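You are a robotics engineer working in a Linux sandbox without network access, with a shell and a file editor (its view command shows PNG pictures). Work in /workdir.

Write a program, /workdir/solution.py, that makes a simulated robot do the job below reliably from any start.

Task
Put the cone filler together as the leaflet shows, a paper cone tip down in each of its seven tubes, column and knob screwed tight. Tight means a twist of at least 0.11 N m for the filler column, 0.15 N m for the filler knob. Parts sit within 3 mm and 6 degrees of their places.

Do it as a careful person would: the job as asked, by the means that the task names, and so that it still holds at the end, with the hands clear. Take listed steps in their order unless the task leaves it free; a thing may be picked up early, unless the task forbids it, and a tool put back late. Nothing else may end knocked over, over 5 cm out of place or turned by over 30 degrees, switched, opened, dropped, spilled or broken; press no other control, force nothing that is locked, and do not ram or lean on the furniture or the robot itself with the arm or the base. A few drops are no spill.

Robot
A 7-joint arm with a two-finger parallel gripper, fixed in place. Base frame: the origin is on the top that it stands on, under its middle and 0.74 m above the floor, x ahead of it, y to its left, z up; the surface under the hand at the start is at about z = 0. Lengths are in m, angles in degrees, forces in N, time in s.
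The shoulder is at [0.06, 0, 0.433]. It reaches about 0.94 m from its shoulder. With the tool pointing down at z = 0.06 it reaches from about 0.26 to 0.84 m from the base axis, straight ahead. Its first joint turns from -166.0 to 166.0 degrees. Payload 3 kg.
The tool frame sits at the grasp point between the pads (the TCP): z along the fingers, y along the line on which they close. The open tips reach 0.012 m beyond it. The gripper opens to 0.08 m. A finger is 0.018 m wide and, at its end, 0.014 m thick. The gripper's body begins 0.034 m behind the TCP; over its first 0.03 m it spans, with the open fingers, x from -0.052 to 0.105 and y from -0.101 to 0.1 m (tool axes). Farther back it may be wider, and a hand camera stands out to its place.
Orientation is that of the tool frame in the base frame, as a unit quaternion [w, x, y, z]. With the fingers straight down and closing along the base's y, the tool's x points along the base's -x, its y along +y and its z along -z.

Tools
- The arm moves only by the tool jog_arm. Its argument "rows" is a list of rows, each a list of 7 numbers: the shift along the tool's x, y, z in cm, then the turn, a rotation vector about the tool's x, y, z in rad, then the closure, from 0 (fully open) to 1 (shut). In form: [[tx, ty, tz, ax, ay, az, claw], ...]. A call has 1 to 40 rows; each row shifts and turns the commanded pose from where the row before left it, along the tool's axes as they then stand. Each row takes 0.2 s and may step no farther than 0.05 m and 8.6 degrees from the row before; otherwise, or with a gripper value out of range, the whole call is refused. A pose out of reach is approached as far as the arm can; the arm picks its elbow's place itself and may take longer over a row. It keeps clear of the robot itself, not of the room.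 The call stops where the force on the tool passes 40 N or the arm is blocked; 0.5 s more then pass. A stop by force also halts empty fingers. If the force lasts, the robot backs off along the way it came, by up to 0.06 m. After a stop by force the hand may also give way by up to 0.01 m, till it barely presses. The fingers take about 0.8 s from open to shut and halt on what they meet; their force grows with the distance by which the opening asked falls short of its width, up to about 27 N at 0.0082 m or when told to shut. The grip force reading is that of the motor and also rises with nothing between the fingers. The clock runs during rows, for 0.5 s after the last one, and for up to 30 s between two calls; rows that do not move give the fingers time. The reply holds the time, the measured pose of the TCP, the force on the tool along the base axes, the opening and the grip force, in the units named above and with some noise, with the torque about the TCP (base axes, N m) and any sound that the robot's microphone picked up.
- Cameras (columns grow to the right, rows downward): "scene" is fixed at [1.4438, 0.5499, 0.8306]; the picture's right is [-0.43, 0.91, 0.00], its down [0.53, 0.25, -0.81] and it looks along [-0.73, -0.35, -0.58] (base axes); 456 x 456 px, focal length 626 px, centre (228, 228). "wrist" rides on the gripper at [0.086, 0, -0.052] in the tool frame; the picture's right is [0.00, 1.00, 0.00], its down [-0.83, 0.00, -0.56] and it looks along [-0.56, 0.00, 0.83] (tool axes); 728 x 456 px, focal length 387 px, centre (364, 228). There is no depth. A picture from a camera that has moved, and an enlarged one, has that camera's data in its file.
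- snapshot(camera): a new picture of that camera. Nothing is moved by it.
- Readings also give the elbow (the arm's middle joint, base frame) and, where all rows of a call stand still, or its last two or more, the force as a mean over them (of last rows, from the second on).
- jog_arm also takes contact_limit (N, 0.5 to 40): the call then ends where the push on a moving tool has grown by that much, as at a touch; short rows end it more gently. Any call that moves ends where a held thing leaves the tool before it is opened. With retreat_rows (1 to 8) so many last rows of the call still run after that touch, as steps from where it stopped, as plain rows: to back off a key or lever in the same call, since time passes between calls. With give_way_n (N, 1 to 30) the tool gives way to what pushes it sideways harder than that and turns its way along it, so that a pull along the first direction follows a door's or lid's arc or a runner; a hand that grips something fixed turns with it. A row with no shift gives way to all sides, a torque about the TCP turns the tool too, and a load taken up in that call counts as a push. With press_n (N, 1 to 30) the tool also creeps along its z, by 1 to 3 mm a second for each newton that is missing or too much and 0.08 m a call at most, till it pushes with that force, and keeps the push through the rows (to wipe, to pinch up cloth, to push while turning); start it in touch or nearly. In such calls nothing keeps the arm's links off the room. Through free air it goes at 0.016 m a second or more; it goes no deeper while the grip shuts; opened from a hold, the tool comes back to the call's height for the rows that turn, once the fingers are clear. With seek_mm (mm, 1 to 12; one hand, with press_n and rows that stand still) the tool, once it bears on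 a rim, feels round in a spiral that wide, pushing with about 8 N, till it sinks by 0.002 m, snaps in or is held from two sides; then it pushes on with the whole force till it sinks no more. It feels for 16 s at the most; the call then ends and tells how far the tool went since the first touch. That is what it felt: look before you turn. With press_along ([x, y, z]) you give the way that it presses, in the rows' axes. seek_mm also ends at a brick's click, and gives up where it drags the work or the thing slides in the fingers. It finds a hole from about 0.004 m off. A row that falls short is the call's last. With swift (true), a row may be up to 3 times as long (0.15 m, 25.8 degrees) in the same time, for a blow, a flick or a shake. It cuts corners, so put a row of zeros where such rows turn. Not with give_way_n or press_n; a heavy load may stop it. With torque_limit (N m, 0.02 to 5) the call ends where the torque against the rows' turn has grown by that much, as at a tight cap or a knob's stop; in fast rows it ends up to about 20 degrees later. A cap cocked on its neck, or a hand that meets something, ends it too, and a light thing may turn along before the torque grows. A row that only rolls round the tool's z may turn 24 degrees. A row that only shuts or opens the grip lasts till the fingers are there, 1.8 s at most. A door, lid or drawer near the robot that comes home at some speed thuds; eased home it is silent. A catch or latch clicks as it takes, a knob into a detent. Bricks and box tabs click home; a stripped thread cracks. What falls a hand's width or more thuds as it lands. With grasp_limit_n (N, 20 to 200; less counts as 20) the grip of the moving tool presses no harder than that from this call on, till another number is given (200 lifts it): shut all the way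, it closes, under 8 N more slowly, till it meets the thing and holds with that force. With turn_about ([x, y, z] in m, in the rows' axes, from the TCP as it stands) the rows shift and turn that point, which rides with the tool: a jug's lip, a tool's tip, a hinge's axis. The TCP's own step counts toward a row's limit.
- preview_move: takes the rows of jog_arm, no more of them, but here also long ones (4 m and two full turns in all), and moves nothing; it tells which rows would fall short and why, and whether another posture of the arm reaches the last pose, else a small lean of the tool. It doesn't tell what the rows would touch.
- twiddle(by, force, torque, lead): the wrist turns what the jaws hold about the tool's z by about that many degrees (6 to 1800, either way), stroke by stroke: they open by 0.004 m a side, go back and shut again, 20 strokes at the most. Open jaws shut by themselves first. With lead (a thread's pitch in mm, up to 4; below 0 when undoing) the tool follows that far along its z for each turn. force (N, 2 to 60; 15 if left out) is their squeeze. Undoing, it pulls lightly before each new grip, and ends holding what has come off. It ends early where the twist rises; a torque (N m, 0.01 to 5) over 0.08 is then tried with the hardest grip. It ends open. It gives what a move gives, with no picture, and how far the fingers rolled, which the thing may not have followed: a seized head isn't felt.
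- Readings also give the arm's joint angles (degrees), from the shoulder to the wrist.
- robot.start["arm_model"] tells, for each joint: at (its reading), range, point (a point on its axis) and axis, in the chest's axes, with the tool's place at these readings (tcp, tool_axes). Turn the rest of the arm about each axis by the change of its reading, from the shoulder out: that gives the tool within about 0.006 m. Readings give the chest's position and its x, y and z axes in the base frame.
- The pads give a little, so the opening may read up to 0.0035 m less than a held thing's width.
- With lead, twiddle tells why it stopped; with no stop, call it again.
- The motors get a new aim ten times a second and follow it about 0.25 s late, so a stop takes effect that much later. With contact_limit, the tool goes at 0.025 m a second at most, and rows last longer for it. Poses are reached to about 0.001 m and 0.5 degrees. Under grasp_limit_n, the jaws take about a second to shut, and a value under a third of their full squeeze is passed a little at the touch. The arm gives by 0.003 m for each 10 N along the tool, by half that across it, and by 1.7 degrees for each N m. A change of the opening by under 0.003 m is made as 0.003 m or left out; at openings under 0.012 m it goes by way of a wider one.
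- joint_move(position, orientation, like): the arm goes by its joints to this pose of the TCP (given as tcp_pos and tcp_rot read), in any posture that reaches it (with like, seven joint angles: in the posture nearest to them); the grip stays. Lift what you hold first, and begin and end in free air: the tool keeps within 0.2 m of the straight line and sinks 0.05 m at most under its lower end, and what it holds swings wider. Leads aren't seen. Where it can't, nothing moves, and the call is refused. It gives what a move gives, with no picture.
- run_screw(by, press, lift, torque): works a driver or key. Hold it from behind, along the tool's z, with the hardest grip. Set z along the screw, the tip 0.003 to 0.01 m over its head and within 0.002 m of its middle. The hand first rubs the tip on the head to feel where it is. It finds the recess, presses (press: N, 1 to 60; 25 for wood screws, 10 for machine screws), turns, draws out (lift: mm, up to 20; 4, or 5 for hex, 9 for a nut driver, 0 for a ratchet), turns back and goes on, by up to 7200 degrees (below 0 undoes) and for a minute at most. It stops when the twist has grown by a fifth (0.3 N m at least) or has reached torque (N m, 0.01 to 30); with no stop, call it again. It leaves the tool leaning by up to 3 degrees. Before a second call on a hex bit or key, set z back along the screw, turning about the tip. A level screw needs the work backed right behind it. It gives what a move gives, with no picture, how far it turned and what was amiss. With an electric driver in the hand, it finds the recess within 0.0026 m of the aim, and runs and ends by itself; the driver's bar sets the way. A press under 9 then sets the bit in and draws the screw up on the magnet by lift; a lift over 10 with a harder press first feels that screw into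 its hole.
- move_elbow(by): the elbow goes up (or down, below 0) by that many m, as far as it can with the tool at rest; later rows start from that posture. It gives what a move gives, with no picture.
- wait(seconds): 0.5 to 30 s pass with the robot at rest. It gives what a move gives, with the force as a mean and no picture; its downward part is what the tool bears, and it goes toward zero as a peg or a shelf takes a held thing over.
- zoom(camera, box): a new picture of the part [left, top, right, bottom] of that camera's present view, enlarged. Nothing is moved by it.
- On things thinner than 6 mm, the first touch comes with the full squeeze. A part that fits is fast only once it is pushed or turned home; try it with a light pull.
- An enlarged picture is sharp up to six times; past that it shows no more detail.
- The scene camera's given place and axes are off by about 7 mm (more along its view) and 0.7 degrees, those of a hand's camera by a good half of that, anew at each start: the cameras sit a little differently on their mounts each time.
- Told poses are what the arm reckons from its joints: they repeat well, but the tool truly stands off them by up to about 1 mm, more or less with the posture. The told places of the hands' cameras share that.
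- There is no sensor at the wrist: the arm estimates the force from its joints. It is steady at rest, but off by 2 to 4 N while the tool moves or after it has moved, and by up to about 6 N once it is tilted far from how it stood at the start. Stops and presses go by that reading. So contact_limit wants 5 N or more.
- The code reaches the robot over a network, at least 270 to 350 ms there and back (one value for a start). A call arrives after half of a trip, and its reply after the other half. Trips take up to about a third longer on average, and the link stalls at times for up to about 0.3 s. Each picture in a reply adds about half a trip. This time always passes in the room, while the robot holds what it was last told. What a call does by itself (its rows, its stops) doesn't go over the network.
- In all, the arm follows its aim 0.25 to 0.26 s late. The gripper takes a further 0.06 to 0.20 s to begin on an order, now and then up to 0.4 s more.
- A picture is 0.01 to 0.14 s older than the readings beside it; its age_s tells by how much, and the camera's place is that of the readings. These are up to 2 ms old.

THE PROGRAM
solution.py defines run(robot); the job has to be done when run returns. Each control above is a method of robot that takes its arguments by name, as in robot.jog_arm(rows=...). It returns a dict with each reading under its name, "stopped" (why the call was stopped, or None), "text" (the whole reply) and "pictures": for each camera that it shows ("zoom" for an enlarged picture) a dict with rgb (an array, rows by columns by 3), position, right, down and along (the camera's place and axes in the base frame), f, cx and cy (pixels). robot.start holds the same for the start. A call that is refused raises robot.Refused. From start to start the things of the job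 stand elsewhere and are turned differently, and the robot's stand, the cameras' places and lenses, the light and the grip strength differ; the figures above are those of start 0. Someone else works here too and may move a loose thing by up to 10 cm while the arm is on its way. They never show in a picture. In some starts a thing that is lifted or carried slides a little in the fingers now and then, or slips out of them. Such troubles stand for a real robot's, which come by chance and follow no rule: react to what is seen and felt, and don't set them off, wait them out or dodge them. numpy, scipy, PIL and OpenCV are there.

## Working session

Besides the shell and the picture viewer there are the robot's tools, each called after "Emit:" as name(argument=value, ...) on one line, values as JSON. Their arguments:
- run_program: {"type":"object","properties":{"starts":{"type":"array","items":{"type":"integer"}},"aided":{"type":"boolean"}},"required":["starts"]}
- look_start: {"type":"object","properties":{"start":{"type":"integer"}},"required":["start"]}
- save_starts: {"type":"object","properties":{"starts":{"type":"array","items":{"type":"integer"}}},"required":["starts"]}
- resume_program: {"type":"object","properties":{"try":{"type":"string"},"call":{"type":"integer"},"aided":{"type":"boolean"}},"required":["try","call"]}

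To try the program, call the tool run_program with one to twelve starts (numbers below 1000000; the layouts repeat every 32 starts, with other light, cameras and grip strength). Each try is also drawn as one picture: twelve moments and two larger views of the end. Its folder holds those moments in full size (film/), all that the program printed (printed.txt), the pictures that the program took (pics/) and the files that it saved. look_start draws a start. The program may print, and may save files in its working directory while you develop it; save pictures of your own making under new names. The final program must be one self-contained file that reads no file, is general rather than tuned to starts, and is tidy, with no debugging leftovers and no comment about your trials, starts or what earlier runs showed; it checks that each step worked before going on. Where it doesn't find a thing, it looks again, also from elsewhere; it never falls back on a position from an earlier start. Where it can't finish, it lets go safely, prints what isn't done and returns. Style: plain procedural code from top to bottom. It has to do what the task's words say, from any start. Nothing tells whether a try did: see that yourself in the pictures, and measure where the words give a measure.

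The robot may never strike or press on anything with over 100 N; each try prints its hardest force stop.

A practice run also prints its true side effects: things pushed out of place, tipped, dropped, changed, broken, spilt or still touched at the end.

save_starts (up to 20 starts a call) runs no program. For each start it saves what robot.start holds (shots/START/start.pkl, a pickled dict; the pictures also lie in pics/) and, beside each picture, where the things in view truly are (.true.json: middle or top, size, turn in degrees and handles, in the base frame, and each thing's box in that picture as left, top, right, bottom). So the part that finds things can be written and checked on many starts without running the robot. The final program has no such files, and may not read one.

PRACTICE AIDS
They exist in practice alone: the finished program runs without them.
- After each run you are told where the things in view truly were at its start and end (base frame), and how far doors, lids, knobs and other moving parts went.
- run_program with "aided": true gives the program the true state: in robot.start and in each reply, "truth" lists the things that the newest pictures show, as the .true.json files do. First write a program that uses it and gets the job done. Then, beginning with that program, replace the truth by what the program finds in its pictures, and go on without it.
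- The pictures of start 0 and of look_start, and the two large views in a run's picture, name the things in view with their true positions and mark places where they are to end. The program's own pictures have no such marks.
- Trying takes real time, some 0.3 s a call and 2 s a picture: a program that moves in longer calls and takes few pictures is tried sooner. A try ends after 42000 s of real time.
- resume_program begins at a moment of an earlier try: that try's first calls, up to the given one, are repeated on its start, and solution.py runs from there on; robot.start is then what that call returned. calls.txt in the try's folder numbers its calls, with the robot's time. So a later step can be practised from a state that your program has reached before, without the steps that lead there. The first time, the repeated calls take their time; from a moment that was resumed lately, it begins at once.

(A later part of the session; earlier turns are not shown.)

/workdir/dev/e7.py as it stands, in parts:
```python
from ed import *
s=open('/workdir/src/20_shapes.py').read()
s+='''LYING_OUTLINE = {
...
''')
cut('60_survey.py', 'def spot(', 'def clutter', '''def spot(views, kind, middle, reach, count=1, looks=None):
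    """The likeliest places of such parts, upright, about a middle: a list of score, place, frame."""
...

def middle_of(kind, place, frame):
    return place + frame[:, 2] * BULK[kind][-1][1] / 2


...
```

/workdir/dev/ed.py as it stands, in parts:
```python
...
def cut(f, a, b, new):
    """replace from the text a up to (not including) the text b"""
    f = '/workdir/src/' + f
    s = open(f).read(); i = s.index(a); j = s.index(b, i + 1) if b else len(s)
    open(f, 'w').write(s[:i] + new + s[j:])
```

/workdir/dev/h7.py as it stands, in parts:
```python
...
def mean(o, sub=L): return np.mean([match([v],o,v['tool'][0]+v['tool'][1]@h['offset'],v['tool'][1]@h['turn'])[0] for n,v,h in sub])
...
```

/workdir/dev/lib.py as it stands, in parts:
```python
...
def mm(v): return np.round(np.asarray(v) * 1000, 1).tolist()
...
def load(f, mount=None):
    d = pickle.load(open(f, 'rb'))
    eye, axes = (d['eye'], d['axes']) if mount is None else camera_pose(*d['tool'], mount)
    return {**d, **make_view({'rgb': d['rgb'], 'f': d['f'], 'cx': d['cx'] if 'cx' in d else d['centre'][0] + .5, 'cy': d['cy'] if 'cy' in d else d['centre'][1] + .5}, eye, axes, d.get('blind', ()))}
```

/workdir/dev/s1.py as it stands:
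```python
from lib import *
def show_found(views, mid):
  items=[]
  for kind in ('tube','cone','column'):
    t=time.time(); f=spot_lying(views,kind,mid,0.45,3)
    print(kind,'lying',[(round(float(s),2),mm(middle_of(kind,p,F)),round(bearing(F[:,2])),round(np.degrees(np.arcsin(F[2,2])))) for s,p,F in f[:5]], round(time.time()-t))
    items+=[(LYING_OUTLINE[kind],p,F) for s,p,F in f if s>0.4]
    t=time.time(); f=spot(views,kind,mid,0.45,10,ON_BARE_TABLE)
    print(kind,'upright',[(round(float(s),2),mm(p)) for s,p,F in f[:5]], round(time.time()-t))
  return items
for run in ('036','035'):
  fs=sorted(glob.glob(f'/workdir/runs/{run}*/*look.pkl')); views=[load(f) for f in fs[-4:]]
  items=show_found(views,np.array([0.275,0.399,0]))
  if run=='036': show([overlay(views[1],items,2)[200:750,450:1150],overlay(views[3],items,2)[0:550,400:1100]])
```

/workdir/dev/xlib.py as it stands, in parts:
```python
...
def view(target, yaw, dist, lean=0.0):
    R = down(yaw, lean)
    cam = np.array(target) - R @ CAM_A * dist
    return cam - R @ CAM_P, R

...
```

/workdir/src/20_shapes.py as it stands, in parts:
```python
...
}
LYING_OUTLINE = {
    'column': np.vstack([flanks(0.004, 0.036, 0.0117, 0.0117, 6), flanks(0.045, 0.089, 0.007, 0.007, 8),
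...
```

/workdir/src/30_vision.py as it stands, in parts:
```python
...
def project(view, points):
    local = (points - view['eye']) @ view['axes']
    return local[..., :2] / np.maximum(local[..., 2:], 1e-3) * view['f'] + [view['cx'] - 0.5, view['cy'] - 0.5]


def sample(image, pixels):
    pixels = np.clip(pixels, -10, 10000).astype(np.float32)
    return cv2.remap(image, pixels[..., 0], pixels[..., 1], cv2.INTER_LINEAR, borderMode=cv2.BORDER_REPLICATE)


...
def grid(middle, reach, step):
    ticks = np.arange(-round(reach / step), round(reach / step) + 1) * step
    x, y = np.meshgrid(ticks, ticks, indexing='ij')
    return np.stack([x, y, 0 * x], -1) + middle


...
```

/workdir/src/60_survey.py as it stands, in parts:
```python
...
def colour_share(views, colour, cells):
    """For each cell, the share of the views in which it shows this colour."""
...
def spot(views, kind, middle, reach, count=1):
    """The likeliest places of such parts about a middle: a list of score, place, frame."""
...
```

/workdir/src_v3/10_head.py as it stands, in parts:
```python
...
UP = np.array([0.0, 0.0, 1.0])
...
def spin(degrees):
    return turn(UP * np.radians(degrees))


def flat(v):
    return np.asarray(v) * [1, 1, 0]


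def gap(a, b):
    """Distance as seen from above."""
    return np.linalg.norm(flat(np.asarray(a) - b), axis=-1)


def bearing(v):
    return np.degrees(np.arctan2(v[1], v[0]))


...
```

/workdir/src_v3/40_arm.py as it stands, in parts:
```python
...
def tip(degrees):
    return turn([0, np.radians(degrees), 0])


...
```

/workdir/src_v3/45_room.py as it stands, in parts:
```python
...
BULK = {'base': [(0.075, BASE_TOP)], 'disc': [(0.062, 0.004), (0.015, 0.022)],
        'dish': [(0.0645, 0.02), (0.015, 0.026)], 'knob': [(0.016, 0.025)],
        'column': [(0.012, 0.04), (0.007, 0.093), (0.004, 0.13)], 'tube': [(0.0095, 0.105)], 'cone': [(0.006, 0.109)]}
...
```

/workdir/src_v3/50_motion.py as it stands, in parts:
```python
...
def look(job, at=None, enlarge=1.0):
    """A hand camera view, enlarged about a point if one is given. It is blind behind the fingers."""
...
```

View /workdir/tmp/m.png

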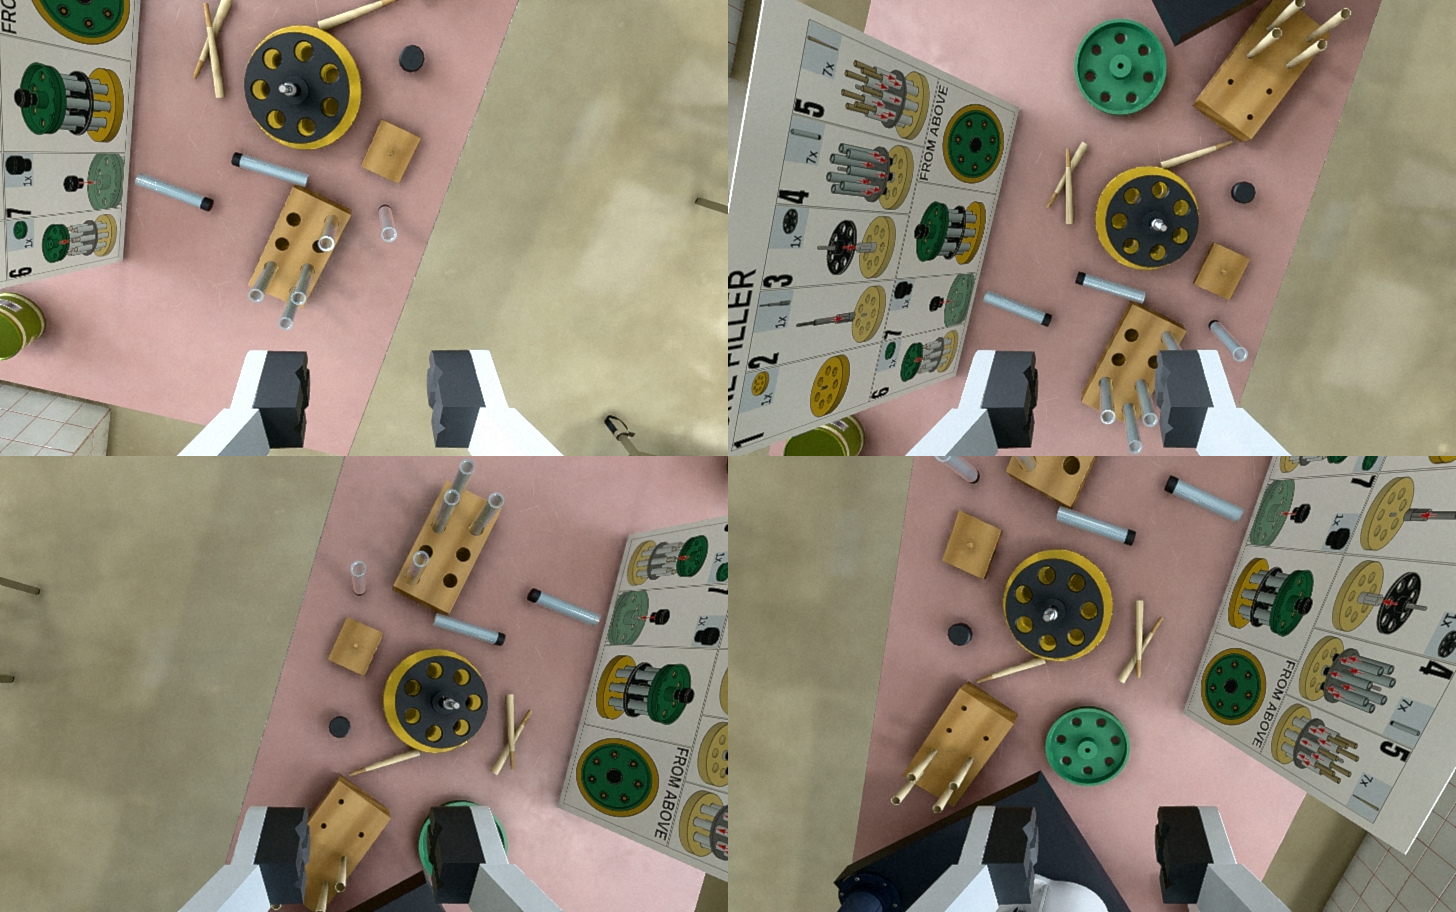

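```bash
cd /workdir/dev; python3 - <<'E'
s=open('e7.py').read()
i=s.index("s=open('/workdir/src/20_shapes.py')"); j=s.index("cut('60_survey.py'")
s=s[:i]+s[j:]
s=s.replace("cut('60_survey.py', 'def spot(', 'def clutter',","cut('60_survey.py', 'def spot(', None,")
open('e7.py','w').write(s)
E
python3 e7.py; head -5 ../src/70_work.py; python3 s1.py
```

```text
def clutter(views, middle, parts):
    """Points on whatever else covers the table, taken to rise from its edge as steeply as the leaflet."""
    cells = grid(flat(middle), 0.6, 0.01)
tube lying [(0.58, [372.2, 470.7, 10.2], 137, -1), (0.57, [507.2, 430.8, 9.9], -50, -4), (0.14, [-157.7, 294.0, 12.3], 46, -1), (0.09, [511.3, 791.8, 10.8], -117, -2), (0.07, [350.6, 814.1, 10.3], 46, -10)] 6
tube upright [(0.61, [257.7, 599.7, 0.0]), (0.32, [264.3, 205.7, 0.0]), (0.3, [397.0, 531.6, 0.0]), (0.28, [206.9, 256.4, 0.0]), (0.25, [315.0, 565.7, 0.0])] 4
cone lying [(0.57, [371.4, 468.7, 9.9], -46, -8), (0.56, [511.8, 433.0, 5.8], -50, 0), (0.49, [350.5, 290.4, 3.0], -150, 5), (0.49, [192.4, 347.8, 4.2], 168, -3), (0.15, [-135.4, 313.1, 5.9], 46, 3)] 6
cone upright [(0.31, [505.7, 325.0, 0.0]), (0.26, [321.0, 591.6, 0.0]), (0.26, [104.3, 357.7, 0.0]), (0.24, [176.3, 251.0, 0.0])] 3
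column lying [(0.59, [500.5, 442.6, 11.1], -53, 10), (0.52, [379.2, 457.4, 14.6], 133, 9), (0.42, [412.1, 218.9, 14.8], -137, -2), (0.26, [389.4, 537.0, 14.5], -140, -6), (0.18, [-146.6, 302.0, 14.5], 42, 0)] 7
column upright [(0.3, [257.7, 593.0, 0.0]), (0.27, [452.5, 254.9, 0.0]), (0.27, [200.3, 267.7, 0.0]), (0.25, [384.4, 184.3, 0.0]), (0.24, [129.7, 292.3, 0.0])] 5
tube lying [(0.4, [404.3, 206.4, 13.5], 48, 1), (0.16, [-155.3, 296.8, 12.1], 46, 1), (0.09, [510.4, 795.1, 10.9], -116, -2), (0.08, [249.9, 4.9, 10.2], -120, -1), (0.08, [348.0, 810.7, 10.3], 45, 1)] 6
tube upright [(0.32, [269.7, 221.7, 0.0]), (0.31, [397.0, 532.3, 0.0]), (0.27, [206.2, 256.4, 0.0]), (0.27, [309.0, 559.0, 0.0]), (0.25, [341.7, 291.6, 0.0])] 3
cone lying [(0.45, [403.3, 211.3, 8.0], 44, -8), (0.19, [-140.6, 307.1, 7.8], -136, -3), (0.13, [359.7, 817.0, 4.9], -135, 4), (0.11, [236.9, 0.1, 5.0], 68, -2), (0.11, [506.4, 796.9, 5.0], -117, 8)] 6
cone upright [(0.83, [339.6, 290.4, 0.0]), (0.74, [421.7, 416.3, 0.0]), (0.71, [118.3, 503.0, 0.0]), (0.38, [210.3, 258.3, 0.0]), (0.31, [508.3, 325.0, 0.0])] 3
column lying [(0.42, [412.6, 217.5, 12.0], -137, -1), (0.35, [408.4, 534.7, 13.9], -154, 1), (0.18, [-139.7, 309.5, 13.2], 41, 2), (0.15, [120.6, 2.7, 12.2], 86, 0), (0.15, [121.2, -62.2, 12.6], -86, -2)] 7
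column upright [(0.27, [451.7, 255.6, 0.0]), (0.27, [129.0, 496.3, 0.0]), (0.26, [197.7, 263.7, 0.0]), (0.26, [129.7, 291.7, 0.0]), (0.24, [328.3, 547.6, 0.0])] 5
```

View /workdir/tmp/m.png

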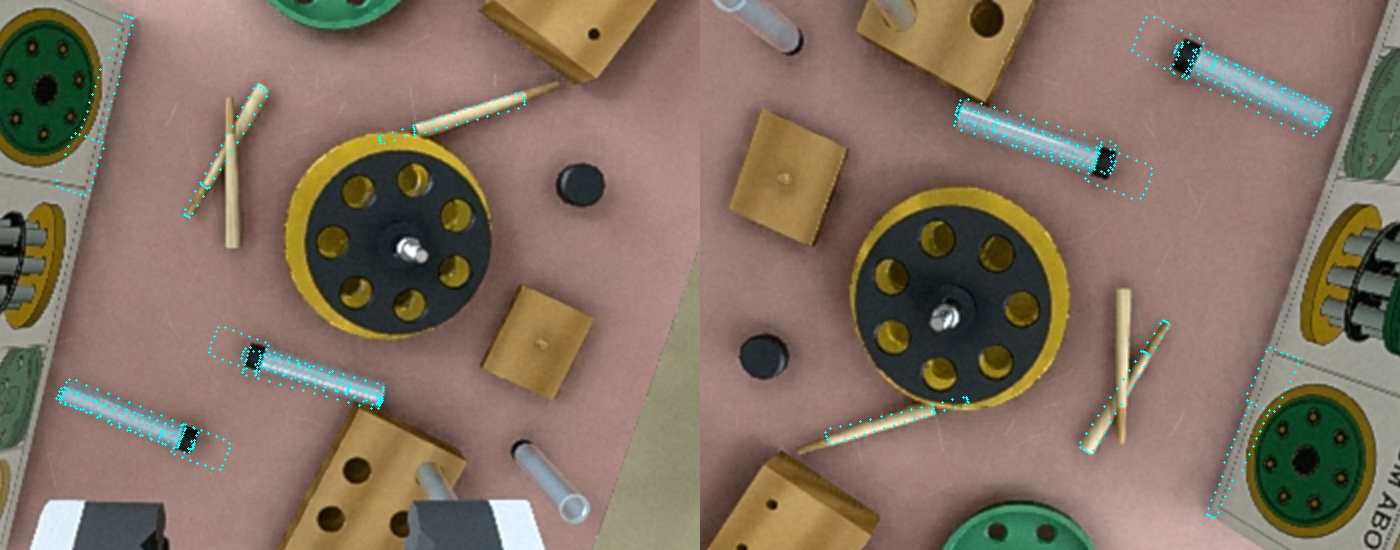

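```bash
cd /workdir/dev; cat > e8.py <<'E'
from ed import *
cut('20_shapes.py', 'LYING_OUTLINE', None, '''# Heights and radii along the slim parts.
PROFILE = {'column': ([0, 0.04, 0.041, 0.093, 0.094, 0.13], [0.012, 0.012, 0.007, 0.007, 0.004, 0.004]),
           'tube': ([0, 0.105], [0.0094, 0.0094]), 'cone': ([0, 0.109], [0.0029, 0.0056])}
''')
cut('60_survey.py', 'def middle_of', None, '''def lying_pose(kind, middle, heading):
    """Place and frame of a slim part that lies on the table with its top toward a heading."""
    heights, radii = PROFILE[kind]
    frame = spin(heading) @ tip(90)
    return flat(middle) + UP * np.mean(radii[:2]) - frame[:, 2] * heights[-1] / 2, frame


def middle_of(part):
    return part['place'] + part['frame'][:, 2] * BULK[part['kind']][-1][1] / 2


def spot_lying(views, kind, middle, reach, step, headings, count=1):
    """Where such parts lie, by their shape with bare table on both sides: a list of score, place, frame.

    The foot of a tube or a cone is its darker end.
    """
    heights, radii = PROFILE[kind]
    cells = grid(flat(middle) + UP * np.mean(radii[:2]), reach + 0.075, step)
    bare = colour_share(views, 'table', cells).astype(np.float32)
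    merit, turned = np.full(bare.shape, -1.0), np.zeros(bare.shape)
    for heading in headings:
        along, across, _ = np.moveaxis(grid(0, 0.072, step) @ spin(heading), -1, 0)
        beyond = np.maximum(abs(across) - np.interp(along + heights[-1] / 2, heights, radii), abs(along) - heights[-1] / 2)
        on = np.clip(0.5 - beyond / step, 0, 1)
        sides = [(np.clip(0.5 - (beyond - 0.004) / step, 0, 1) - on) * (across * side > 0) for side in (-1, 1)]
        left, right = (cv2.filter2D(bare, -1, side / side.sum() - on / on.sum()) for side in sides)
        score = (np.minimum(left, right) + (left + right) / 2) / 2
        turned[score > merit], merit = heading, np.maximum(merit, score)
    merit[gap(cells, middle) > reach], found = -1, []
    for _ in range(count):
        k = np.unravel_index(merit.argmax(), merit.shape)
        poses = [lying_pose(kind, cells[k], turned[k] + flip) for flip in ((0,) if kind == 'column' else (0, 180))]
        shades = [sum(sample(view['smooth'], project(view, place + frame[:, 2] * 0.006)[None, None]).sum() for view in views)
                  for place, frame in poses]
        found.append((merit[k], *poses[np.argmin(shades)]))
        merit[gap(cells, cells[k]) < 0.025] = -1
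    return found
''')
E
python3 e8.py; cat > s1.py <<'E'
from lib import *
for run,sel in (('036',[-4,-3,-2,-1]),('035',[-4,-3,-2,-1]),('034_start0',[0,1,2,3]),('034_start2',[0,1,2,3]),('034_start3',[0,1,2,3])):
  fs=sorted(glob.glob(f'/workdir/runs/{run}*/*look.pkl')); mount=load(fs[-1])['mount']; views=[load(fs[i],mount) for i in sel]
  mid=[p for p in load(fs[-1])['parts'] if p['kind']=='base'][0]['place']
  for kind in ('tube','cone','column'):
    t=time.time(); f=spot_lying(views,kind,mid,0.45,0.002,np.arange(0,360,4),4)
    print(run,kind,[(round(float(s),2),mm(middle_of({'kind':kind,'place':p,'frame':F})[:2]),round(bearing(F[:,2]))) for s,p,F in f], round(time.time()-t))
E
python3 s1.py
```

```text
036 tube [(0.67, [369.2, 469.7], 136), (0.67, [511.2, 429.7], -48), (0.51, [387.2, 451.7], 136), (0.5, [355.2, 309.7], 60)] 2
036 cone [(0.58, [163.2, 353.7], -8), (0.54, [351.2, 291.7], -148), (0.5, [135.2, 357.7], -8), (0.43, [189.2, 349.7], 172)] 2
036 column [(0.48, [363.2, 327.7], 64), (0.47, [179.2, 353.7], 172), (0.47, [351.2, 301.7], -116), (0.46, [495.2, 447.7], 128)] 2
035 tube [(0.3, [331.2, 545.7], 124), (0.27, [525.2, 721.7], -28), (0.27, [115.2, 323.7], -64), (0.26, [-16.8, 223.7], 16)] 2
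035 cone [(0.24, [529.2, 717.7], -28), (0.24, [317.2, 21.7], 152), (0.24, [239.2, 515.7], 36), (0.24, [213.2, 495.7], -140)] 2
035 column [(0.3, [321.2, 557.7], 128), (0.3, [339.2, 531.7], -60), (0.3, [207.2, 505.7], -104), (0.3, [191.2, 525.7], 180)] 2
034_start0 tube [(0.36, [866.9, 230.4], 12), (0.32, [718.9, 34.4], -120), (0.31, [744.9, 38.4], 36), (0.29, [684.9, 188.4], -84)] 2
034_start0 cone [(0.27, [708.9, 36.4], 88), (0.27, [738.9, 58.4], 164), (0.27, [736.9, 12.4], -168), (0.26, [774.9, 76.4], -20)] 2
034_start0 column [(0.33, [878.9, 230.4], -4), (0.32, [844.9, 236.4], 176), (0.31, [708.9, 62.4], 116), (0.31, [756.9, 50.4], 12)] 2
034_start2 tube [(0.33, [478.5, -324.9], 36), (0.32, [454.5, -548.9], 144), (0.3, [576.5, -448.9], 36), (0.3, [456.5, -522.9], 44)] 2
034_start2 cone [(0.29, [432.5, -530.9], -112), (0.28, [476.5, -538.9], 92), (0.28, [450.5, -562.9], 168), (0.26, [464.5, -512.9], 16)] 2
034_start2 column [(0.32, [482.5, -534.9], -8), (0.32, [426.5, -552.9], -160), (0.32, [470.5, -560.9], -40), (0.32, [426.5, -524.9], 168)] 2
034_start3 tube [(0.49, [202.5, -149.4], 28), (0.37, [146.5, -159.4], -176), (0.36, [224.5, -137.4], 28), (0.35, [180.5, -161.4], -152)] 2
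034_start3 cone [(0.34, [826.5, -159.4], -32), (0.33, [868.5, -185.4], -32), (0.29, [258.5, 76.6], 68), (0.27, [220.5, 102.6], 44)] 2
034_start3 column [(0.39, [840.5, -167.4], -36), (0.38, [182.5, -159.4], -152), (0.35, [130.5, -159.4], -176), (0.33, [78.5, -171.4], -168)] 2
```

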